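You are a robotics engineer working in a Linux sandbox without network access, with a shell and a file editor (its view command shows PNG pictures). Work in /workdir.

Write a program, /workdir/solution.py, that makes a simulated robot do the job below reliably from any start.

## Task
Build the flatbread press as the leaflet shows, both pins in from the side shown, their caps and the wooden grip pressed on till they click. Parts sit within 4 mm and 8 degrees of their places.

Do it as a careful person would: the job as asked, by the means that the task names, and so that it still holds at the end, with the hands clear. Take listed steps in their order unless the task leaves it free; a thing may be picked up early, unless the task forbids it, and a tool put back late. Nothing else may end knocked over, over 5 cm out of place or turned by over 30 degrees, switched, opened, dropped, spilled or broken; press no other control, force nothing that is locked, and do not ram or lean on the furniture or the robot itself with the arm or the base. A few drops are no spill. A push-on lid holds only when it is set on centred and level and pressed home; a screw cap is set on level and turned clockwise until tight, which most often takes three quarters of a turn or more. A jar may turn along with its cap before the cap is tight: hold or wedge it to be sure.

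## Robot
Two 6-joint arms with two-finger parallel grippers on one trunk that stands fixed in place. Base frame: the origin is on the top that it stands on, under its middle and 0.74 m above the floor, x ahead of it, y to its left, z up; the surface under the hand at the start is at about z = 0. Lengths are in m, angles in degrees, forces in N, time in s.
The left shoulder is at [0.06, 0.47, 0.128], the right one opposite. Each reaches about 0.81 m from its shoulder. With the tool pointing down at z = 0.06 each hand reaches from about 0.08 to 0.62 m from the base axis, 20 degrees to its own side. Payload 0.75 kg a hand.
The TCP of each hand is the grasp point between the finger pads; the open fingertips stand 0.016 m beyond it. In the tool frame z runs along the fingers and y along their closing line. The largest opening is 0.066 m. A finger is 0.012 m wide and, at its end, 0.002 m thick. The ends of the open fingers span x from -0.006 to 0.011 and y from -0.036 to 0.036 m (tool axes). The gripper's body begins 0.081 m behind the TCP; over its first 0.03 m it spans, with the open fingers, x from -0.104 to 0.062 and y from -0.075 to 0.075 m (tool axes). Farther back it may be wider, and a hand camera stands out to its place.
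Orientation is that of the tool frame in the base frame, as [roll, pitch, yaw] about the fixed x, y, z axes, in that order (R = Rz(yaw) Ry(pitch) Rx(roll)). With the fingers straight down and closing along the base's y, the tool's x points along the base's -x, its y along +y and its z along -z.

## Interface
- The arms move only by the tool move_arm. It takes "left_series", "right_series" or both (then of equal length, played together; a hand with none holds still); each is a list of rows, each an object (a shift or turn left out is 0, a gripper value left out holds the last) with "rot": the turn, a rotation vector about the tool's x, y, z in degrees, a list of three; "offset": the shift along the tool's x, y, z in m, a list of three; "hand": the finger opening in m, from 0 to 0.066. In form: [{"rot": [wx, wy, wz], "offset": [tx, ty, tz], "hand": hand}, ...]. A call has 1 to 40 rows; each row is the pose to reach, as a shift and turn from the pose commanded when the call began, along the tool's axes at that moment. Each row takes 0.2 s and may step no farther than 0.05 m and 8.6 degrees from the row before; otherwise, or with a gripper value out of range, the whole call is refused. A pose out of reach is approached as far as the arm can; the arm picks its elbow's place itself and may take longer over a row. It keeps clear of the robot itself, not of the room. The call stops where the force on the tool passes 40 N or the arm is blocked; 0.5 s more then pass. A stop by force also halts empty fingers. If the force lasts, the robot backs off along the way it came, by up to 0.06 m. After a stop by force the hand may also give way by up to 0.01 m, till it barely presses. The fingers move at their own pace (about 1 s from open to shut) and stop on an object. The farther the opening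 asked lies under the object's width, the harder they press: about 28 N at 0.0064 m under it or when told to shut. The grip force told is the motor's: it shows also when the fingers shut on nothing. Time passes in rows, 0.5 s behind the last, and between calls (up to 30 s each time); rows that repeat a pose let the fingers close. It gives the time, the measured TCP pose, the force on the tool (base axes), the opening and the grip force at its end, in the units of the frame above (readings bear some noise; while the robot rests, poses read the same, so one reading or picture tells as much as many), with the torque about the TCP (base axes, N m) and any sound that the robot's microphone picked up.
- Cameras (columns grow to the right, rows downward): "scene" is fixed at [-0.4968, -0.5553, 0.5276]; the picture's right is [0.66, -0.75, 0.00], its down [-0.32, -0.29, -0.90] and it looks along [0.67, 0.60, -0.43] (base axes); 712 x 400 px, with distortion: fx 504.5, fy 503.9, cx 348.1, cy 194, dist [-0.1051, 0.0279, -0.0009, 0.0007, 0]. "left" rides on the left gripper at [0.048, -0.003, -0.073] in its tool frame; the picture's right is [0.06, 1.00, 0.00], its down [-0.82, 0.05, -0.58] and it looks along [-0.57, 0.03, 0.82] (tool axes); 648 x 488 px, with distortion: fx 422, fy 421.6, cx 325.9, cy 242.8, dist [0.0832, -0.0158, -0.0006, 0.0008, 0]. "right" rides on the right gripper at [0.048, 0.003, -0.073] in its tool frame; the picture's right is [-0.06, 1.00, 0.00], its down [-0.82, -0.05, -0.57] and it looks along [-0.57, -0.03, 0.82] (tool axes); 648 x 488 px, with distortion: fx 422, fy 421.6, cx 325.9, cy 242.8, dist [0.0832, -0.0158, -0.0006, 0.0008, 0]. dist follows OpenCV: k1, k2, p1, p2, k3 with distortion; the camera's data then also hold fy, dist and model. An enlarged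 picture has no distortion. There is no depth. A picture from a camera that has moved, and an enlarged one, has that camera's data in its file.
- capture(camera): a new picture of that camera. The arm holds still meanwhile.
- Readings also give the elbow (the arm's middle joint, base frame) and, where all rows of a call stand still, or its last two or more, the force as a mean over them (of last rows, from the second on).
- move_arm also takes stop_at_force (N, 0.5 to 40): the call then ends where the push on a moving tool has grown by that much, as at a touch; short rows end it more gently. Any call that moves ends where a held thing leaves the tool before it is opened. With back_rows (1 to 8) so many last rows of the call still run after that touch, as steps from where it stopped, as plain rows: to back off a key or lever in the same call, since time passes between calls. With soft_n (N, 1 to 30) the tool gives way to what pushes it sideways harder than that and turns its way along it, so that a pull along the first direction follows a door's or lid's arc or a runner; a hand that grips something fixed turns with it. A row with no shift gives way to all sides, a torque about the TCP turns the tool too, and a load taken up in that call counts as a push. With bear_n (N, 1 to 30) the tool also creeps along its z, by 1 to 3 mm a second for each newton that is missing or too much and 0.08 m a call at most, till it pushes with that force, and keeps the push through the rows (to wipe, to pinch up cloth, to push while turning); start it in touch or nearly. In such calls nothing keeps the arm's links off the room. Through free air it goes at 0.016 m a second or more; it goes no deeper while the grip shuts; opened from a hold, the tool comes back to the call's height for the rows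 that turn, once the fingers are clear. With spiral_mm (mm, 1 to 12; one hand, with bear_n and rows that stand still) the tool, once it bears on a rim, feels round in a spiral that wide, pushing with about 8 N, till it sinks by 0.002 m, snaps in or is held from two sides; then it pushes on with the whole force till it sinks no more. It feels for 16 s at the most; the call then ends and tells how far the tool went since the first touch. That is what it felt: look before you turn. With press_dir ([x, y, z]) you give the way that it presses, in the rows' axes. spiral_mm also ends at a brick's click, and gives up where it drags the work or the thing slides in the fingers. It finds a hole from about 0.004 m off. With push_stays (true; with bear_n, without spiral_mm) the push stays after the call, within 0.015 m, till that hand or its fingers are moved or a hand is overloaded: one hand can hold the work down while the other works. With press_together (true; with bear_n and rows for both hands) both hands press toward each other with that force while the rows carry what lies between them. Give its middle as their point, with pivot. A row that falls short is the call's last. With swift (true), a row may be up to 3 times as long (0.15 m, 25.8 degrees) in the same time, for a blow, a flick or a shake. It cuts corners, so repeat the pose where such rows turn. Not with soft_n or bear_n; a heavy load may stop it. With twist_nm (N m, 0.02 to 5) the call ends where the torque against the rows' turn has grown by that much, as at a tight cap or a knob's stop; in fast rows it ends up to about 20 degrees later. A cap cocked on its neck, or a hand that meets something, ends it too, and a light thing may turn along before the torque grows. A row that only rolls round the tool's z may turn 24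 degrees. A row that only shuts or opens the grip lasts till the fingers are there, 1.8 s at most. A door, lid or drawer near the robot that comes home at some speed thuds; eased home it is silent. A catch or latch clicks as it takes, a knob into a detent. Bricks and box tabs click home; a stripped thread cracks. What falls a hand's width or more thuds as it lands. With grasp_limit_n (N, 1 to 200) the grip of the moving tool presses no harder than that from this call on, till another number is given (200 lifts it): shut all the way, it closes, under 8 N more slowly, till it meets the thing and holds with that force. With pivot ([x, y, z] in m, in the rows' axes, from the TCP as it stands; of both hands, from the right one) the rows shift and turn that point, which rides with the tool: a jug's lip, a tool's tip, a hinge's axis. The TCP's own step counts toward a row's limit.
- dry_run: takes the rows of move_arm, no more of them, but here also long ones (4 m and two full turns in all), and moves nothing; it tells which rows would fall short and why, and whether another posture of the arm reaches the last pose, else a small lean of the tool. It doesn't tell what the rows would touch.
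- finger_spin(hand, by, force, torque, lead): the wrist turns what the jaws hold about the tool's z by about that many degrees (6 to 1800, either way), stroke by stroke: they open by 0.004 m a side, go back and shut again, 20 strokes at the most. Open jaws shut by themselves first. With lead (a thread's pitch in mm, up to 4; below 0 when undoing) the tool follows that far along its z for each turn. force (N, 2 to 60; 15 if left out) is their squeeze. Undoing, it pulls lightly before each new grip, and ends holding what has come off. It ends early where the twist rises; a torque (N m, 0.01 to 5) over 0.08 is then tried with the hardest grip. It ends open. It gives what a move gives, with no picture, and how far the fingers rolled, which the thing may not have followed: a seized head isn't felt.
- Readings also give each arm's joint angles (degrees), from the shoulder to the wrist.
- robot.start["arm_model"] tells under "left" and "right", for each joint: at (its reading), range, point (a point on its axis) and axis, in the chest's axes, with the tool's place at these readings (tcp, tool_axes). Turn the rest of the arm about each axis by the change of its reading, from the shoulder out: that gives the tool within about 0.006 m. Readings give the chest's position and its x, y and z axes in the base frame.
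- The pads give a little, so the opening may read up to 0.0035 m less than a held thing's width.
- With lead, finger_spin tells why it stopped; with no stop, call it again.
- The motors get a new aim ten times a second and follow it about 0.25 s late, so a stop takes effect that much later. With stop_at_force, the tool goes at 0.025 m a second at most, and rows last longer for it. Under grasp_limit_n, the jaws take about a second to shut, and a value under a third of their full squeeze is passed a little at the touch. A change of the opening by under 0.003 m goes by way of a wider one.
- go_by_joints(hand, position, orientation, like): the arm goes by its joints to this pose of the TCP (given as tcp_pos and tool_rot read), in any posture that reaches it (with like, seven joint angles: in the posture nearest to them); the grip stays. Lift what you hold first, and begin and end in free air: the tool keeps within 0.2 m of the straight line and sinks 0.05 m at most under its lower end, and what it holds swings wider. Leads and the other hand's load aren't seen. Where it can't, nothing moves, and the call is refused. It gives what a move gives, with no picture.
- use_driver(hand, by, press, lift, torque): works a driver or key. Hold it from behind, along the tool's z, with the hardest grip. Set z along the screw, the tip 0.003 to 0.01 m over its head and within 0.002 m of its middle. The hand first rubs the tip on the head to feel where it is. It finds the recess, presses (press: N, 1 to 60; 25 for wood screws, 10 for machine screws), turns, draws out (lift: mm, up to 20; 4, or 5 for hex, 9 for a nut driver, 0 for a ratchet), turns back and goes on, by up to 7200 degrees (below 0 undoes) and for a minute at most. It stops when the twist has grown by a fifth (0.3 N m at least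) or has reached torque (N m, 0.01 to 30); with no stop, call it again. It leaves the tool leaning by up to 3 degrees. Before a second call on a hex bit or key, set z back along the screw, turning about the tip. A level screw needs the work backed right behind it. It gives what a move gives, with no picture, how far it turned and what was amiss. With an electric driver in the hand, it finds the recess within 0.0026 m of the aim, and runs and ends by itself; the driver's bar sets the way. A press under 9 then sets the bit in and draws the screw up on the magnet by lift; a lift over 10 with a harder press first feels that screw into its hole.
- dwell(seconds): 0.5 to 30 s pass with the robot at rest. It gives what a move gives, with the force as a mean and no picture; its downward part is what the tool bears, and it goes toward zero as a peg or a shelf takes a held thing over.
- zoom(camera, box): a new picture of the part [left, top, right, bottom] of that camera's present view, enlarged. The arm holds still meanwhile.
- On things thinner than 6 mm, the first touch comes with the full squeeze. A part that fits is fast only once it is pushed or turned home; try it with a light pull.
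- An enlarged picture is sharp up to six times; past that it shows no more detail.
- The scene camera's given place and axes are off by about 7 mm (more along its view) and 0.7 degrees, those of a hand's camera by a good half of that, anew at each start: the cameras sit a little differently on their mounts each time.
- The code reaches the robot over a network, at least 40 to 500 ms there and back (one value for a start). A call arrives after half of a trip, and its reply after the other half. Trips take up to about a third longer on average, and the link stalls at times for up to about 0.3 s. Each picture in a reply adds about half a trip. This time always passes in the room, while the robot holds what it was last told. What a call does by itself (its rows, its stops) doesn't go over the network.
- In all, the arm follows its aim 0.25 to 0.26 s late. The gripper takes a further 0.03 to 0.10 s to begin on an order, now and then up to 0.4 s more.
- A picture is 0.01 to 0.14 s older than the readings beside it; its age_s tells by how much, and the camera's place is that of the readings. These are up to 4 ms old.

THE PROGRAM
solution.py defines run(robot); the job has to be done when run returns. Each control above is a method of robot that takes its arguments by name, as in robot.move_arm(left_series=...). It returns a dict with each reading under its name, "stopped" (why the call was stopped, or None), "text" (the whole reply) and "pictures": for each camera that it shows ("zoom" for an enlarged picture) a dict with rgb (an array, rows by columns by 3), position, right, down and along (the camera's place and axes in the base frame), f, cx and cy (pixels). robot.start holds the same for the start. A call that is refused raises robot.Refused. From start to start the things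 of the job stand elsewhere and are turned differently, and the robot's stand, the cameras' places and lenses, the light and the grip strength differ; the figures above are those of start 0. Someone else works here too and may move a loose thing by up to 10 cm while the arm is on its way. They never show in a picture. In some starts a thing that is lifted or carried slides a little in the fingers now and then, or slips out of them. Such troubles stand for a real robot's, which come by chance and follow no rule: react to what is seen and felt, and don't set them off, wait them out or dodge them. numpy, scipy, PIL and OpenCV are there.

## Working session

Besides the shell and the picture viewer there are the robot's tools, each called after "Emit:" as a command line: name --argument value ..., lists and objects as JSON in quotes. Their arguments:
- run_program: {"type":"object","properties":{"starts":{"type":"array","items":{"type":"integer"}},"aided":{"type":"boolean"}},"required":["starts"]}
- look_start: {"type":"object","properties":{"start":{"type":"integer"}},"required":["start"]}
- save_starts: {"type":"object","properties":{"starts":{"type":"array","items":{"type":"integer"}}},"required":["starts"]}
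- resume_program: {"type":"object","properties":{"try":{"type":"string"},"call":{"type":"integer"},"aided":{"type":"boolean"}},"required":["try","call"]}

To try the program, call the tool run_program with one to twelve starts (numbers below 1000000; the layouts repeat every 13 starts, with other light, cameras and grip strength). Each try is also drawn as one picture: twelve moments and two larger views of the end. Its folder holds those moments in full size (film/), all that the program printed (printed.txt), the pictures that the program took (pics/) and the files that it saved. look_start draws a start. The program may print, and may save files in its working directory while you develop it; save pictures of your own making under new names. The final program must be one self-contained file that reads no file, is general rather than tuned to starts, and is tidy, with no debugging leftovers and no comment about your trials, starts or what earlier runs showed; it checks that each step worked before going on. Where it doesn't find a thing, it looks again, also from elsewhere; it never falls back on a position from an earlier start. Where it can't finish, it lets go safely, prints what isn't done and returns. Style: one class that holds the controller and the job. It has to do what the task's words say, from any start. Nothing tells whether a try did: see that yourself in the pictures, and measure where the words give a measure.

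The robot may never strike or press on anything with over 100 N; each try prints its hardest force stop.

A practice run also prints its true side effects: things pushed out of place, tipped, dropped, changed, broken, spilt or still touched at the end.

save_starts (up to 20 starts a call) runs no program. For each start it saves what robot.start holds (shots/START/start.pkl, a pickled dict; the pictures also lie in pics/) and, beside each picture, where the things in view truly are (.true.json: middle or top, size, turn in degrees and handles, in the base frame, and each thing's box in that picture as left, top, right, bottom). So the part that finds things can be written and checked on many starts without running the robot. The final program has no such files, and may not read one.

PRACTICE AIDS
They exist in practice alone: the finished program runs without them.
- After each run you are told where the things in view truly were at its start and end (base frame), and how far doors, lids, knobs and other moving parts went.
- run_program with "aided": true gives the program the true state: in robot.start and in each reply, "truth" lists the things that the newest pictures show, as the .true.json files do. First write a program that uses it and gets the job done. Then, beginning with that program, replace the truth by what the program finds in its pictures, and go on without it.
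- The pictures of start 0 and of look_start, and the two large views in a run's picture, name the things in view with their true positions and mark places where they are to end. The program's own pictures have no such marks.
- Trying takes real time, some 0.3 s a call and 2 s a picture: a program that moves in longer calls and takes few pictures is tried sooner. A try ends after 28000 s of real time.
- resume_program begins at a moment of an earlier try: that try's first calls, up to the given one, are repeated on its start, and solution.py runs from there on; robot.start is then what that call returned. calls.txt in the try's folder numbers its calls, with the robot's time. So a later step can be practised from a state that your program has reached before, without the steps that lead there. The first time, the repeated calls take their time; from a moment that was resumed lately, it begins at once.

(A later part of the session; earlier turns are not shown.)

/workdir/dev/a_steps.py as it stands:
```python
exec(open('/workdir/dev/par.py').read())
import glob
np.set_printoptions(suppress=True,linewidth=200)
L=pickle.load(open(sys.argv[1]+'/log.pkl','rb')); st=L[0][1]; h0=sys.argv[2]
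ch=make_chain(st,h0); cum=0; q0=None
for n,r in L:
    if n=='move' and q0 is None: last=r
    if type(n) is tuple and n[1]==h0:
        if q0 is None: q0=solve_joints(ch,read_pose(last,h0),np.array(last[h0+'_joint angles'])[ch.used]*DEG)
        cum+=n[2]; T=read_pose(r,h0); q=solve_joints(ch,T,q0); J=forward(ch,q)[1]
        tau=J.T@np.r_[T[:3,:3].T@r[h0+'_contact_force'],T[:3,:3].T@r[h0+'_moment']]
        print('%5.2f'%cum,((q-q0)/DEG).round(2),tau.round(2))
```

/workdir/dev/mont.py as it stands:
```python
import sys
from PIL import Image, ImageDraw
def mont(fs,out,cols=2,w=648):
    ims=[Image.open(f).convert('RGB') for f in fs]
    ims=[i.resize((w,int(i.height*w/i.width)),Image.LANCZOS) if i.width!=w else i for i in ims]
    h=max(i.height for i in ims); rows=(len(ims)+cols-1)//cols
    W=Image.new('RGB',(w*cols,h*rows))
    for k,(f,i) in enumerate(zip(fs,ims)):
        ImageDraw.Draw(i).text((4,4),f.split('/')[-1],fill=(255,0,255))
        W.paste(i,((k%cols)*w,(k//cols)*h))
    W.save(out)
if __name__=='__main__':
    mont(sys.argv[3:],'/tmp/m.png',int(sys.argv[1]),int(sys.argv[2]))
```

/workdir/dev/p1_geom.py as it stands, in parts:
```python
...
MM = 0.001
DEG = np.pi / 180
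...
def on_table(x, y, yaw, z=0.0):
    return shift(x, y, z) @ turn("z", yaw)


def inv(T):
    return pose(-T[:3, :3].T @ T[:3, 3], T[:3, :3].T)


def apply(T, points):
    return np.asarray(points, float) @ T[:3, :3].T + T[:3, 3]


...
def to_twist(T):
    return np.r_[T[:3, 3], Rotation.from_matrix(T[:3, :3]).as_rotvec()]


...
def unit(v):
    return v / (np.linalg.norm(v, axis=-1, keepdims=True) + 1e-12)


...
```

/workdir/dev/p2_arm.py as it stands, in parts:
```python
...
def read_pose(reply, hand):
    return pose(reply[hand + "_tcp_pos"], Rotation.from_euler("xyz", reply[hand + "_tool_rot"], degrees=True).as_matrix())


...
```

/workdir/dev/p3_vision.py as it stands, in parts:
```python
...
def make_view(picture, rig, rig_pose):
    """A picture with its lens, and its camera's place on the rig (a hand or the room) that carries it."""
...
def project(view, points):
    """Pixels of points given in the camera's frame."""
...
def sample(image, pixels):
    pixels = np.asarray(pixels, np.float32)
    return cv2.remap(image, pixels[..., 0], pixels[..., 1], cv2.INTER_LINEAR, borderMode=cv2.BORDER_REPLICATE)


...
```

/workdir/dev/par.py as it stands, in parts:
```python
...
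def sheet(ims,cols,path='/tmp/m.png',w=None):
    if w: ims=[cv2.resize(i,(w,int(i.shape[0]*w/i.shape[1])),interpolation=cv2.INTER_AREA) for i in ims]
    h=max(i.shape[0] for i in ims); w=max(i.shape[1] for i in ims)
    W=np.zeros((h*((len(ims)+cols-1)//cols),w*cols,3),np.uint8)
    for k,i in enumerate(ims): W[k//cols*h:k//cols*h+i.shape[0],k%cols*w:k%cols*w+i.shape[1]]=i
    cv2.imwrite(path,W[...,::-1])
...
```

View /tmp/m2.png

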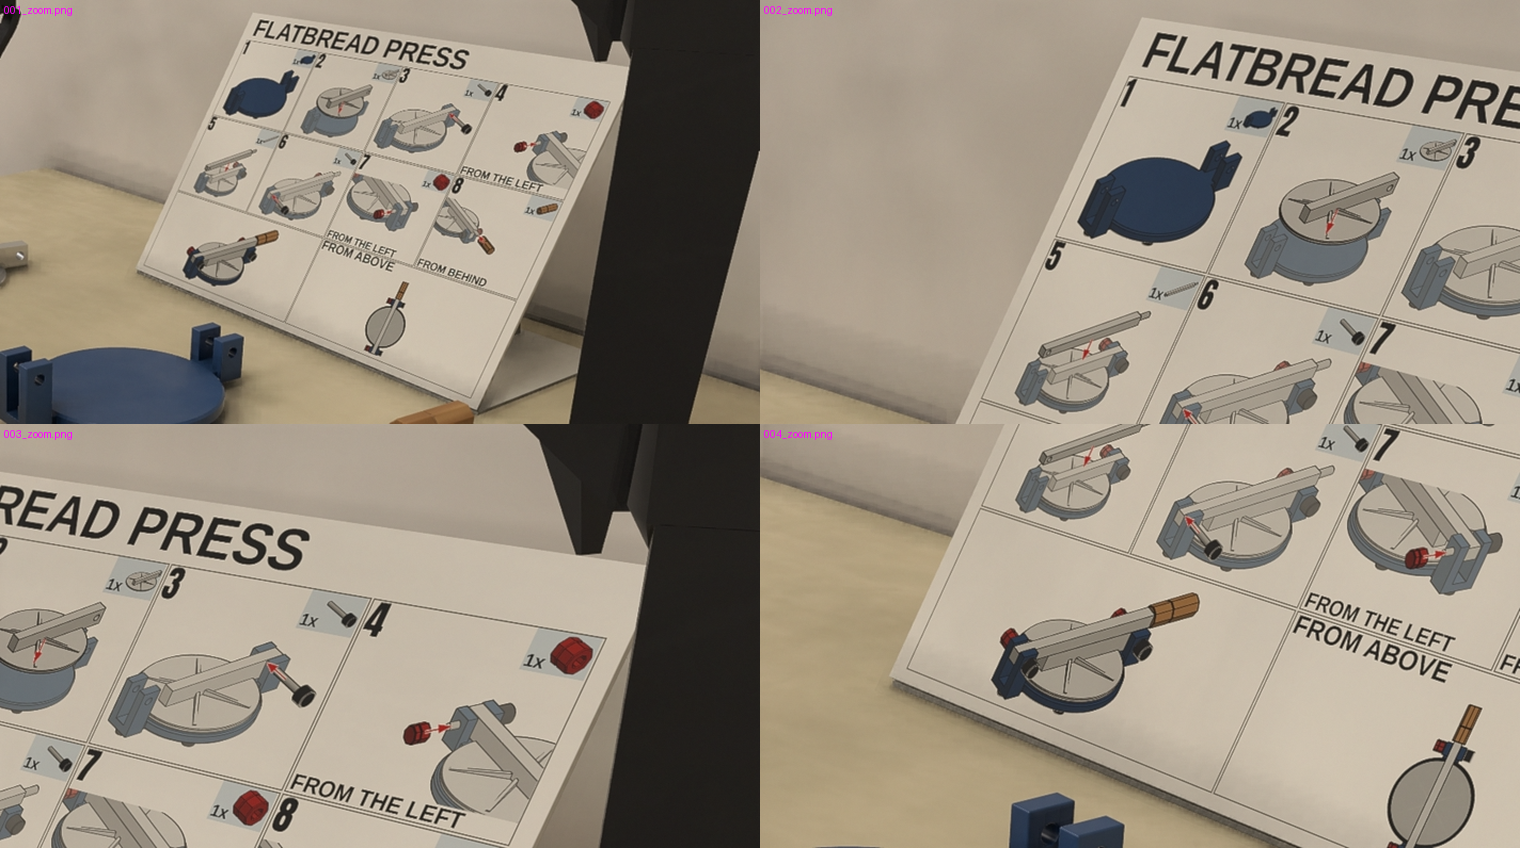

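View /tmp/m.png

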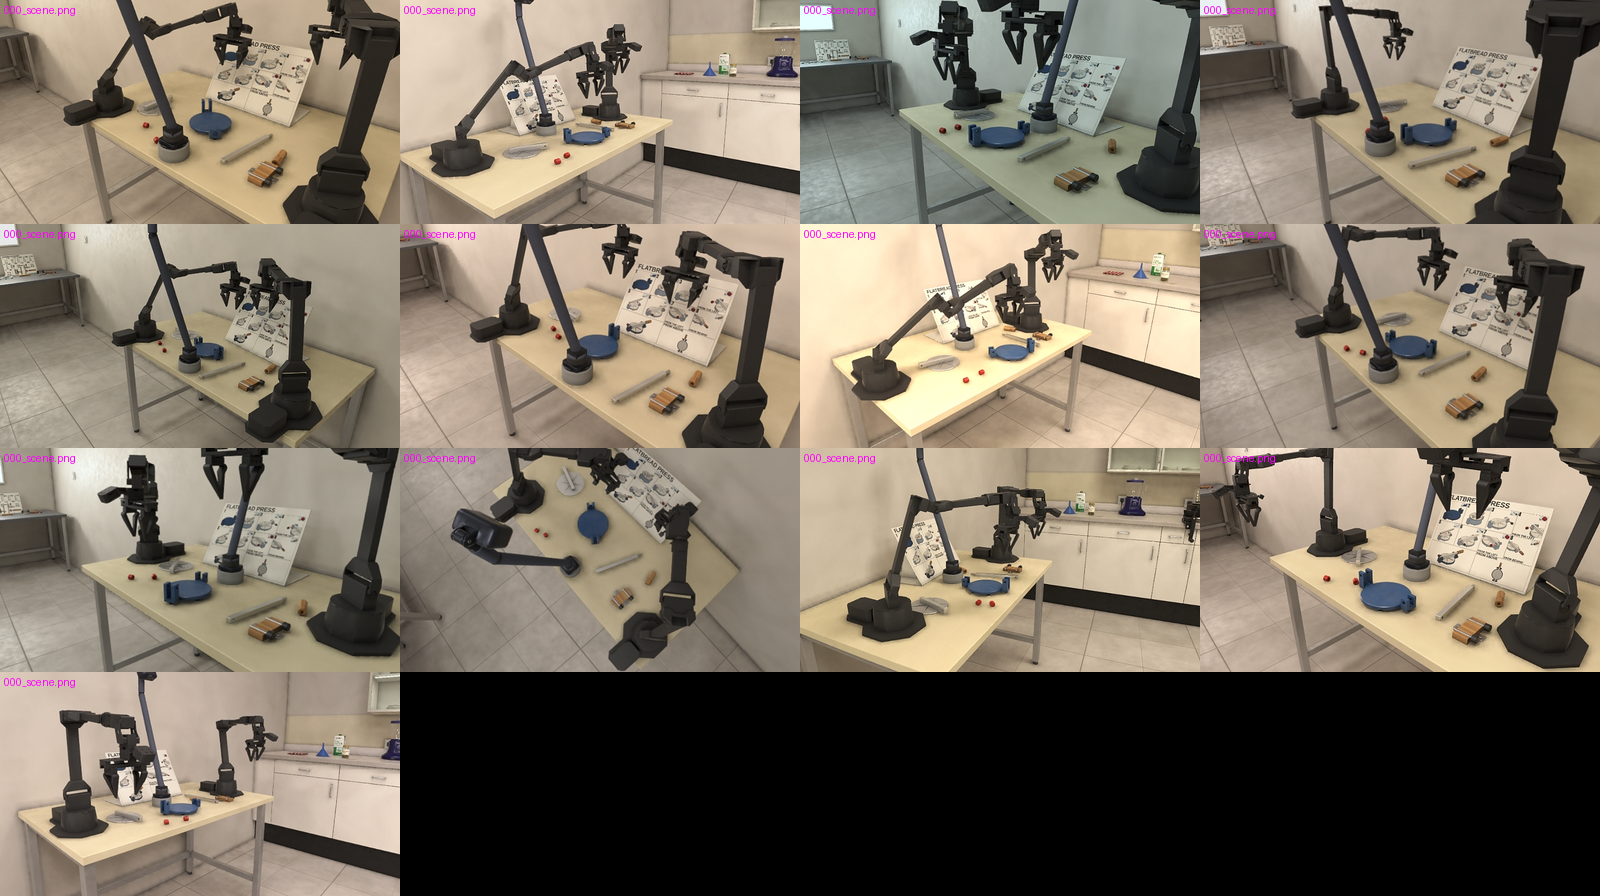

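```bash
cd /workdir; python3 dev/a_steps.py runs/007_start2 right; python3 dev/a_steps.py runs/007_start16 left | head -42
```

```text
 0.25 [ 0.37 -0.11  0.48  0.12 -0.1  -0.1 ] [-0.31 -0.13 -2.88 -0.15 -1.87 -0.07]
 0.50 [ 0.62 -0.12  0.75  0.31  0.15  0.05] [ 0.04 -0.41 -2.29 -0.05 -1.41 -0.12]
 0.75 [ 1.1  -0.1   1.22  0.43  0.26  0.44] [-0.25 -0.54 -1.95 -0.23 -1.07 -0.14]
 1.00 [ 1.19 -0.16  1.39  0.84  0.74  0.37] [-0.12 -0.49 -0.32 -0.22 -0.01 -0.13]
 1.25 [ 1.35 -0.09  1.87  1.18  0.64  0.56] [-0.47 -0.88 -0.97 -0.33 -0.11 -0.09]
 1.50 [1.4  0.15 2.21 1.72 0.92 0.47] [-0.05 -0.69  0.07 -0.18  0.33 -0.11]
 1.75 [2.04 0.25 2.38 1.73 0.94 1.19] [-0.1  -1.26 -1.18  0.01 -0.21 -0.06]
 2.00 [2.08 0.62 2.7  2.19 1.27 1.32] [-0.66 -0.88 -0.74 -0.34 -0.1  -0.06]
 2.25 [2.29 0.78 2.85 2.41 1.46 1.54] [-0.27 -1.17 -1.13 -0.26 -0.15 -0.14]
 2.50 [2.48 1.11 3.12 2.62 1.66 1.84] [-0.31 -0.96 -0.62 -0.12  0.05 -0.06]
 2.75 [2.65 1.37 3.36 2.94 2.02 1.89] [-0.18 -1.16 -1.2  -0.19 -0.25 -0.12]
 3.00 [3.07 1.69 3.58 2.93 2.28 2.33] [-0.11 -1.03 -0.63 -0.18  0.08 -0.13]
 2.75 [3.08 1.73 3.57 3.03 2.29 2.4 ] [ 0.05 -0.2   0.38 -0.02  0.44  0.06]
 2.50 [3.03 1.74 3.52 2.62 1.98 2.19] [ 0.33  0.32 -0.75  0.29 -0.58  0.09]
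 2.25 [2.95 1.75 3.51 2.56 1.87 2.02] [0.24 1.   0.74 0.22 0.05 0.11]
 2.00 [2.6  1.51 3.46 2.4  1.28 1.6 ] [-0.09  1.12 -0.03  0.15 -0.49  0.15]
 1.75 [2.31 1.52 3.07 2.32 1.33 1.36] [ 0.25  1.49  1.    0.24 -0.07  0.12]
 1.50 [2.22 1.21 3.07 1.68 0.76 1.31] [ 0.29  1.68  0.9   0.21 -0.17  0.09]
 1.25 [1.97 1.05 2.66 1.53 0.64 1.14] [ 0.54  1.79  1.21  0.4  -0.07  0.13]
 1.00 [1.75 0.87 2.33 1.39 0.47 1.  ] [0.41 1.91 1.4  0.3  0.03 0.12]
 0.75 [1.57 0.57 2.12 1.31 0.19 0.76] [ 0.59  1.52  0.8   0.42 -0.27  0.13]
 0.50 [ 1.37  0.38  1.69  0.79 -0.02  0.6 ] [ 0.31  1.46  0.65  0.25 -0.23  0.13]
 0.25 [ 0.92  0.21  1.52  0.82 -0.32  0.06] [-0.03  1.73  1.05  0.05 -0.18  0.12]
 0.00 [ 0.93 -0.2   1.52  0.22 -0.8   0.06] [-0.05  1.74  1.31  0.08  0.11  0.09]
-0.25 [ 0.51 -0.38  1.12  0.26 -0.86 -0.44] [0.21 1.79 1.26 0.18 0.08 0.09]
-0.50 [ 0.03 -0.55  0.73  0.28 -1.06 -0.98] [0.23 1.53 1.39 0.19 0.16 0.12]
-0.75 [-0.06 -0.95  0.57 -0.25 -1.28 -1.  ] [ 0.16  1.49  0.25  0.15 -0.49  0.1 ]
-1.00 [-0.35 -1.38  0.54 -0.23 -1.82 -1.43] [ 0.45  1.5   0.41  0.28 -0.34  0.09]
-0.75 [-0.48 -1.39  0.51 -0.15 -1.86 -1.59] [-0.2   0.7  -0.33 -0.17 -0.68  0.01]
-0.50 [-0.42 -1.43  0.58  0.05 -1.24 -1.44] [ 0.16  0.38  0.33  0.04 -0.05  0.02]
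-0.25 [-0.35 -1.4   0.56  0.24 -1.17 -1.45] [-0.41 -0.75 -1.36 -0.36 -0.61 -0.15]
 0.00 [-0.   -1.32  0.84  0.51 -0.96 -0.86] [-0.46 -0.78 -0.29 -0.25  0.16 -0.1 ]
 0.25 [ 0.19 -0.94  0.91  0.68 -0.56 -0.39] [ 0.07 -0.59 -0.28  0.01  0.06  0.07]
 0.50 [ 0.64 -0.72  0.99  0.92 -0.22 -0.26] [-0.26 -1.21 -1.3  -0.26 -0.31 -0.13]
 0.75 [ 0.97 -0.3   1.26  0.98  0.09 -0.  ] [ 0.05 -1.12 -0.28 -0.04  0.31 -0.14]
 1.00 [ 1.01 -0.15  1.67  1.51 -0.15  0.08] [-0.1  -0.99 -0.88 -0.1  -0.1  -0.06]
 1.25 [1.14 0.08 1.66 1.77 0.49 0.2 ] [ 0.16 -1.09 -0.92 -0.02 -0.12 -0.08]
 1.50 [1.64 0.42 1.79 1.81 0.77 0.77] [-0.28 -1.   -1.12 -0.17 -0.3  -0.09]
 1.75 [1.74 0.59 2.1  2.15 1.06 0.82] [-0.54 -1.15 -1.15 -0.39 -0.22 -0.13]
 2.00 [1.96 0.83 2.51 2.62 1.11 1.02] [ 0.07 -1.41 -1.41 -0.03 -0.25 -0.11]
 2.00 [2.31 0.94 2.57 2.48 1.17 1.42] [-0.19 -0.65 -0.11 -0.11  0.27 -0.09]
-0.50 [ 0.14 -0.04  0.68  0.51 -1.42 -1.2 ] [0.58 1.65 1.24 0.35 0.15 0.11]
 0.00 [ 0.08 -0.11  0.65  0.57 -1.4  -0.79] [-0.28 -0.18 -0.92 -0.29 -0.5  -0.16]
 0.50 [ 0.46 -0.13  0.68  1.48 -0.82 -0.61] [-0.24 -1.23 -1.31 -0.24 -0.26 -0.11]
 1.00 [ 1.18  0.33  1.35  1.88 -0.39  0.07] [-0.29 -1.24 -1.37 -0.24 -0.37 -0.11]
 1.50 [1.33 0.83 2.02 2.51 0.09 0.1 ] [-0.01 -1.05 -1.16 -0.09 -0.31 -0.1 ]
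 2.00 [2.08 1.23 2.41 2.97 0.63 0.74] [-0.12 -1.2  -1.53 -0.18 -0.45 -0.18]
 2.50 [2.34 2.06 2.77 3.59 1.12 1.13] [-0.36 -0.96 -1.15 -0.24 -0.36 -0.1 ]
-0.50 [-0.14  0.59  0.75  1.25 -2.27 -1.65] [0.56 1.49 0.92 0.33 0.03 0.1 ]
 2.50 [2.19 3.11 2.57 4.23 0.14 0.29] [-0.25 -1.27 -1.17 -0.25 -0.2  -0.14]
 1.50 [ 1.88  3.16  2.55  3.62 -0.97  0.06] [0.07 1.99 1.6  0.11 0.09 0.15]
 0.50 [ 1.1   2.27  1.47  2.42 -2.03 -0.53] [ 0.64  1.51  0.83  0.46 -0.12  0.14]
-0.50 [-0.32  1.29  0.65  2.15 -3.14 -2.49] [-0.18  1.78  0.98  0.06 -0.1   0.16]
 0.25 [ 0.3   0.32 -0.12  0.13  0.28  0.03] [-0.53  0.52  2.41 -0.39  1.29 -0.02]
 0.50 [ 0.58  0.58 -0.18  0.39  0.28 -0.  ] [ 0.04 -0.37  0.53 -0.16  0.54 -0.1 ]
 0.75 [ 0.7   0.75 -0.13  0.79  0.42  0.04] [-0.   -1.13 -1.02 -0.13 -0.27 -0.15]
 1.00 [ 0.88  1.15 -0.    1.05  1.05  0.39] [-0.24 -0.97 -0.35 -0.26  0.13 -0.11]
 1.25 [1.13 1.35 0.14 1.26 1.2  0.65] [-0.53 -1.57 -1.61 -0.41 -0.3  -0.15]
 1.50 [1.4  1.66 0.23 1.28 1.54 0.9 ] [-0.64 -0.96 -1.12 -0.34 -0.4  -0.09]
 1.75 [1.55 1.92 0.6  1.79 1.61 0.93] [-0.45 -1.28 -1.31 -0.38 -0.25 -0.17]
 2.00 [2.12 2.21 0.87 1.77 1.86 1.51] [-0.19 -1.05 -1.17 -0.18 -0.29 -0.13]
 2.25 [2.15 2.35 1.17 2.23 1.98 1.54] [-0.41 -1.42 -1.25 -0.29 -0.22 -0.11]
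 2.50 [2.66 2.77 1.4  2.24 2.15 2.05] [-0.52 -1.49 -1.4  -0.35 -0.28 -0.16]
 2.75 [2.74 2.95 1.73 2.78 2.33 2.01] [-0.3  -1.43 -1.47 -0.28 -0.37 -0.14]
 3.00 [3.02 3.21 1.97 2.87 2.77 2.39] [-0.16 -1.04 -0.61 -0.2   0.05 -0.12]
 2.75 [3.06 3.24 2.02 3.01 2.62 2.47] [ 0.16 -0.14 -0.03  0.09  0.18  0.03]
 2.50 [3.04 3.24 1.99 2.61 2.2  2.47] [ 0.25  0.16 -0.5   0.17 -0.3   0.07]
 2.25 [2.92 3.28 1.96 2.41 2.15 2.42] [ 0.56  1.23  0.89  0.43 -0.05  0.16]
 2.00 [2.62 3.19 1.73 2.11 2.08 2.04] [ 0.02  1.63  1.78 -0.06  0.47  0.09]
 1.75 [2.3  3.08 1.59 2.08 1.62 1.51] [-0.1   1.96  1.35  0.03 -0.03  0.1 ]
 1.50 [2.07 2.88 1.3  1.9  1.45 1.15] [ 0.58  2.03  1.39  0.33 -0.01  0.11]
 1.25 [1.99 2.75 0.96 1.44 1.34 1.16] [ 0.02  2.26  1.57  0.14 -0.07  0.15]
 1.00 [1.46 2.5  0.74 1.45 1.11 0.44] [ 0.34  1.91  1.08  0.25 -0.09  0.11]
 0.75 [1.39 2.13 0.62 1.03 0.71 0.35] [ 0.67  2.46  1.55  0.38 -0.02  0.1 ]
 0.50 [ 0.89  2.08  0.05  0.95  0.56 -0.2 ] [ 0.27  1.81  0.73  0.13 -0.28 -0.02]
 0.25 [ 0.81  1.63  0.03  0.57  0.05 -0.21] [ 0.51  1.69  0.78  0.25 -0.16  0.07]
 0.00 [ 0.58  1.4  -0.17  0.33  0.07 -0.41] [ 0.07  1.86  1.14  0.14 -0.02  0.12]
-0.25 [ 0.17  1.36 -0.68  0.23 -0.07 -0.86] [ 0.2   1.74  1.34  0.08  0.21 -0.01]
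-0.50 [-0.06  1.   -0.85  0.02 -0.49 -1.16] [ 0.21  1.82  1.09  0.08 -0.05  0.08]
-0.75 [-0.24  0.81 -1.01 -0.29 -0.69 -1.18] [0.41 2.03 1.43 0.35 0.04 0.16]
-1.00 [-0.44  0.3  -1.07 -0.73 -1.06 -1.35] [0.34 2.01 1.99 0.29 0.51 0.17]
-0.75 [-0.48  0.29 -1.11 -0.44 -1.11 -1.5 ] [-0.3   1.41  0.38 -0.14 -0.44  0.01]
-0.50 [-0.51  0.29 -1.13 -0.4  -0.65 -1.55] [-0.52  0.67  0.74 -0.42  0.05 -0.16]
-0.25 [-0.47  0.29 -1.13  0.08 -0.43 -1.13] [-0.28  0.08  0.68 -0.29  0.35 -0.13]
 0.00 [-0.25  0.4  -1.14  0.3  -0.13 -0.91] [-0.18 -0.62  0.09 -0.26  0.26 -0.15]
 0.25 [-0.01  0.39 -0.66  0.63 -0.15 -0.74] [-0.18 -0.83 -1.34 -0.25 -0.46 -0.18]
 0.50 [ 0.26  0.69 -0.48  0.93  0.13 -0.43] [-0.49 -1.01 -1.26 -0.35 -0.49 -0.1 ]
 0.75 [ 0.75  1.02 -0.27  0.91  0.54  0.05] [-0.29 -1.13 -0.79 -0.16 -0.11 -0.11]
 1.00 [0.83 1.26 0.09 1.19 0.58 0.18] [-0.31 -0.85 -0.57 -0.29 -0.03 -0.13]
 1.25 [1.11 1.63 0.17 1.54 0.88 0.3 ] [-0.12 -1.55 -1.36 -0.2  -0.17 -0.17]
 1.50 [1.53 1.94 0.34 1.59 1.25 0.79] [-0.3  -1.11 -0.63 -0.27  0.   -0.15]
 1.75 [1.53 2.32 0.5  2.07 1.51 0.79] [-0.24 -0.57  0.06 -0.23  0.23 -0.07]
 2.00 [1.89 2.26 1.06 2.34 1.38 1.12] [-0.49 -1.1  -0.89 -0.3  -0.12 -0.12]
 2.00 [2.01 2.51 1.08 2.26 1.61 1.27] [ 0.1  -0.04  0.79 -0.02  0.5  -0.07]
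-0.50 [ 0.18  1.36 -0.83  0.26 -0.78 -0.84] [0.67 1.84 1.4  0.46 0.23 0.14]
```

```bash
cd /workdir; ls runs/004_start3/pics/*.png | wc -l; python3 dev/mont.py 5 320 $(ls runs/004_start3/pics/*.png | head -30)
```

```text
24
```

View /tmp/m.png

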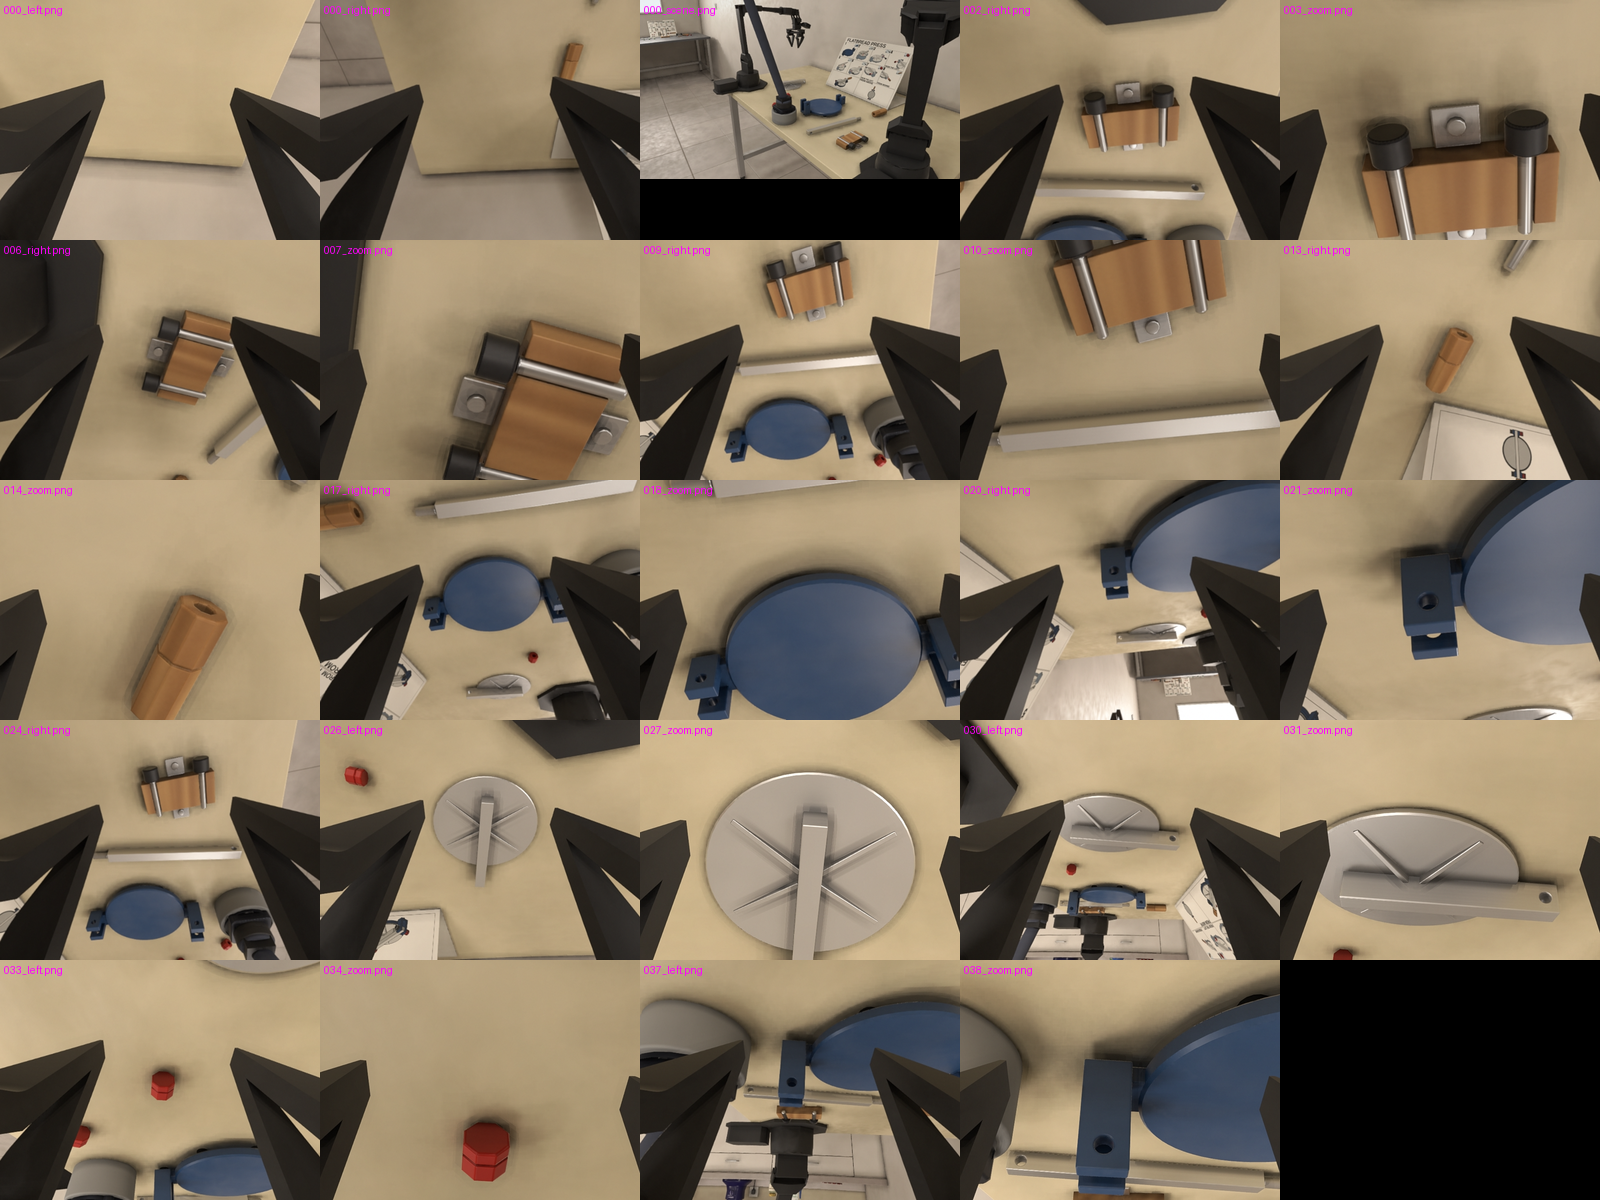

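```bash
cd /workdir; cat > /tmp/t.py <<'E'
exec(open('/workdir/dev/par.py').read())
np.set_printoptions(suppress=True,linewidth=200)
for run in ('007_start2','004_start3'):
  L=pickle.load(open('runs/'+run+'/log.pkl','rb')); st=L[0][1]
  out={'left':[],'right':[]}
  for n,r in L:
    if 'left_tcp_pos' in r: last=r
    for k,p in r.get('pictures',{}).items():
        if k=='scene': continue
        h=k if k!='zoom' else min(out,key=lambda h:np.linalg.norm(np.array(last[h+'_tcp_pos'])-p['position']))
        tw=to_twist(make_view(p,h,read_pose(last,h)).mount); out[h].append(np.r_[tw[:3]*1000,tw[3:]/DEG,k=='zoom',p.get('age_s',0)])
  for h in out:
    a=np.array(out[h]); print(run,h,np.median(a,0).round(2)); print((a-np.r_[np.median(a,0)[:6],0,0]).round(2)[:14]); print('sd',a.std(0).round(2))
print({k:v for k,v in p.items() if k!='rgb'})
print(L[1][1]['text'])
E
python3 /tmp/t.py
```

```text
007_start2 left [ 47.15  -2.83 -72.21 -27.93 -26.39  83.56   0.     0.03]
[[ 0.28 -0.9  -0.   -0.17  0.12  0.04  0.    0.04]
 [-0.5  -0.05  0.22 -0.01  0.    0.02  0.    0.04]
 [-0.06  0.25  0.27 -0.05 -0.03  0.04  0.    0.03]
 [-0.15 -0.12  0.21 -0.    0.02 -0.03  0.    0.03]
 [-0.21  0.27 -0.03  0.04 -0.01  0.03  0.    0.04]
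 [-0.24  0.08  0.    0.05  0.04  0.    0.    0.02]
 [-0.22 -0.32 -0.22  0.01  0.02  0.01  0.    0.02]
 [-0.35  0.14 -0.07  0.02 -0.01  0.03  0.    0.03]
 [ 0.12  0.59 -0.4  -0.01 -0.02 -0.06  0.    0.02]
 [ 0.01 -0.09 -0.02  0.01  0.01 -0.    0.    0.03]
 [-0.23  0.   -0.05 -0.01 -0.01  0.05  0.    0.02]
 [ 0.05  0.06 -0.38  0.   -0.04 -0.03  0.    0.03]
 [ 0.13  0.3  -0.25 -0.09  0.04 -0.06  0.    0.04]
 [-0.39 -0.1   0.11 -0.02 -0.01 -0.02  0.    0.02]]
sd [0.28 0.34 0.26 0.1  0.07 0.06 0.   0.01]
007_start2 right [ 47.85   1.93 -73.04 -27.03 -28.49  90.19   0.     0.03]
[[-0.97  0.8   0.23  0.21  0.14 -0.03  0.    0.04]
 [ 0.43  0.09  0.26 -0.07 -0.01 -0.12  0.    0.02]
 [ 0.15  0.07  0.14 -0.01  0.01  0.01  0.    0.04]
 [-0.06 -0.05 -0.   -0.04 -0.01  0.05  0.    0.02]
 [-0.23  0.12  0.01  0.01  0.05  0.04  0.    0.04]
 [ 0.44  0.12 -0.03  0.15  0.17  0.1   0.    0.02]
 [ 0.01  0.01 -0.1   0.14  0.08 -0.04  0.    0.02]
 [-0.19  0.1  -0.06  0.01  0.04  0.03  0.    0.04]
 [-0.01 -0.35  0.04  0.04 -0.05 -0.05  0.    0.02]
 [-0.18 -0.24 -0.02 -0.03 -0.07 -0.01  0.    0.03]
 [ 0.07  0.23  0.    0.04 -0.08 -0.01  0.    0.04]
 [-0.63 -0.06 -0.67 -0.06 -0.08 -0.05  0.    0.03]
 [-0.41 -0.13 -0.46 -0.22 -0.37 -0.16  0.    0.02]
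 [-0.21 -0.17 -0.01 -0.04 -0.03 -0.05  0.    0.02]]
sd [0.4  0.28 0.34 0.13 0.15 0.12 0.   0.01]
004_start3 left [ 47.13  -3.04 -72.12 -28.2  -26.44  83.59   0.5    0.03]
[[ 0.94 -0.84 -0.02  0.1  -0.01 -0.12  0.    0.04]
 [ 0.97 -0.74  0.08  0.1   0.   -0.11  1.    0.04]
 [ 0.79  0.51  0.02  0.1  -0.24  0.28  0.    0.03]
 [ 1.04  0.65 -0.21  0.09 -0.16  0.43  1.    0.02]
 [-0.79  0.91 -0.42 -0.09  0.05  0.11  0.    0.04]
 [-0.9   0.94 -0.5  -0.1   0.05  0.11  1.    0.02]
 [-0.84 -0.52  0.45 -0.11  0.01 -0.15  0.    0.04]
 [-0.93 -0.51  0.5  -0.12 -0.   -0.15  1.    0.03]]
sd [0.9  0.72 0.34 0.1  0.1  0.2  0.5  0.01]
004_start3 right [ 48.22   2.41 -73.   -26.74 -28.54  90.17   0.     0.03]
[[ 0.19 -0.39  1.1   0.01 -0.04 -0.04  0.    0.02]
 [ 0.29 -0.39  1.1   0.01 -0.03 -0.04  1.    0.03]
 [-0.82  0.24  0.   -0.02  0.07  0.18  0.    0.04]
 [-0.82  0.24  0.   -0.03  0.09  0.18  1.    0.01]
 [ 0.01 -0.76 -0.12  0.    0.19 -0.13  0.    0.02]
 [-0.11 -0.84 -0.22  0.    0.18 -0.12  1.    0.02]
 [-1.75  0.21  0.14  0.    0.    0.06  0.    0.04]
 [-1.84  0.17  0.04  0.    0.    0.06  1.    0.04]
 [ 0.    0.04 -0.27 -0.14 -0.07  0.01  0.    0.04]
 [-0.02  0.04 -0.37 -0.16 -0.08  0.    1.    0.04]
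 [ 0.27 -0.4   0.98 -0.36 -0.17 -0.06  0.    0.03]
 [ 0.39 -0.51  1.02 -0.36 -0.16 -0.08  1.    0.04]
 [ 0.54  0.   -0.35  0.08  0.05  0.11  0.    0.01]]
sd [0.75 0.37 0.56 0.14 0.11 0.1  0.5  0.01]
{'position': array([0.1188, 0.1695, 0.1246]), 'right': array([ 0.998 , -0.0611, -0.0173]), 'down': array([-0.0107, -0.4298,  0.9029]), 'along': array([-0.0625, -0.9009, -0.4296]), 'f': 852.5, 'cx': 327.9, 'cy': 363.9, 'age_s': 0.031}
taken
```

```bash
cd /workdir; cat > /tmp/t.py <<'E'
exec(open('/workdir/dev/par.py').read())
ims=[]
for n in(0,3,5,11,9,1):
    s=pickle.load(open(f'shots/{n}/start.pkl','rb')); v=make_view(s['pictures']['scene'],'room',np.eye(4))
    t=[t for t in json.load(open(f'shots/{n}/pics/000_scene.true.json'))['things'] if t['name']=='leaflet']
    if not t: print(n,'none'); continue
    print(n,t[0]); T=on_table(*t[0]['centre'][:2],t[0]['yaw']+90)
    u,w=np.meshgrid(np.arange(250,-250,-1.),np.arange(360,-40,-1.)); d=unit(np.array([192,0,265.]))
    P=(np.array([-96,0,0])+w[...,None]*d+u[...,None]*np.array([0,1,0]))*MM
    im=sample(v.rgb,project(v,apply(inv(v.mount)@T,P))).copy()
    cv2.rectangle(im,(40,33),(460,360),(0,255,0),1); ims.append(im)
sheet(ims,3)
for n in range(13):
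    t=[t for t in json.load(open(f'shots/{n}/pics/000_scene.true.json'))['things'] if t['name']=='leaflet']; print(n,[(x['centre'],x['yaw']) for x in t], pickle.load(open(f'shots/{n}/start.pkl','rb'))['pictures']['scene']['position'])
E
python3 /tmp/t.py
```

```text
0 {'name': 'leaflet', 'centre': [0.501, 0.005, 0.133], 'size': [0.42, 0.193, 0.265], 'yaw': -91.0, 'tilt': 0, 'foot_top_z': [0.0, 0.265], 'box': [366, 71, 560, 229]}
3 none
5 {'name': 'leaflet', 'centre': [0.433, -0.067, 0.133], 'size': [0.42, 0.193, 0.265], 'yaw': -88.0, 'tilt': 0, 'foot_top_z': [0.0, 0.265], 'box': [381, 68, 604, 256]}
11 none
9 {'name': 'leaflet', 'centre': [0.513, 0.013, 0.133], 'size': [0.42, 0.193, 0.265], 'yaw': -88.0, 'tilt': 0, 'foot_top_z': [0.0, 0.265], 'box': [363, -15, 538, 171]}
1 none
0 [([0.501, 0.005, 0.133], -91.0)] [-0.4968 -0.5553  0.5276]
1 [] [ 1.0252 -0.9491  0.3879]
2 [] [0.7186 0.7065 0.356 ]
3 [] [-0.4386 -0.6987  0.4454]
4 [([0.433, -0.088, 0.133], -98.0)] [-0.7133 -0.8725  0.6001]
5 [([0.433, -0.067, 0.133], -88.0)] [-0.4833 -0.5493  0.5549]
6 [] [ 1.0116 -0.8458  0.565 ]
7 [([0.485, -0.077, 0.133], -85.0)] [-0.4166 -0.6596  0.5601]
8 [] [0.7553 0.6875 0.3643]
9 [([0.513, 0.013, 0.133], -88.0)] [-0.0636 -0.2589  1.0921]
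10 [] [ 0.722  -1.1172  0.476 ]
11 [] [0.7286 0.6162 0.4565]
12 [] [ 1.0858 -0.9209  0.3739]
```

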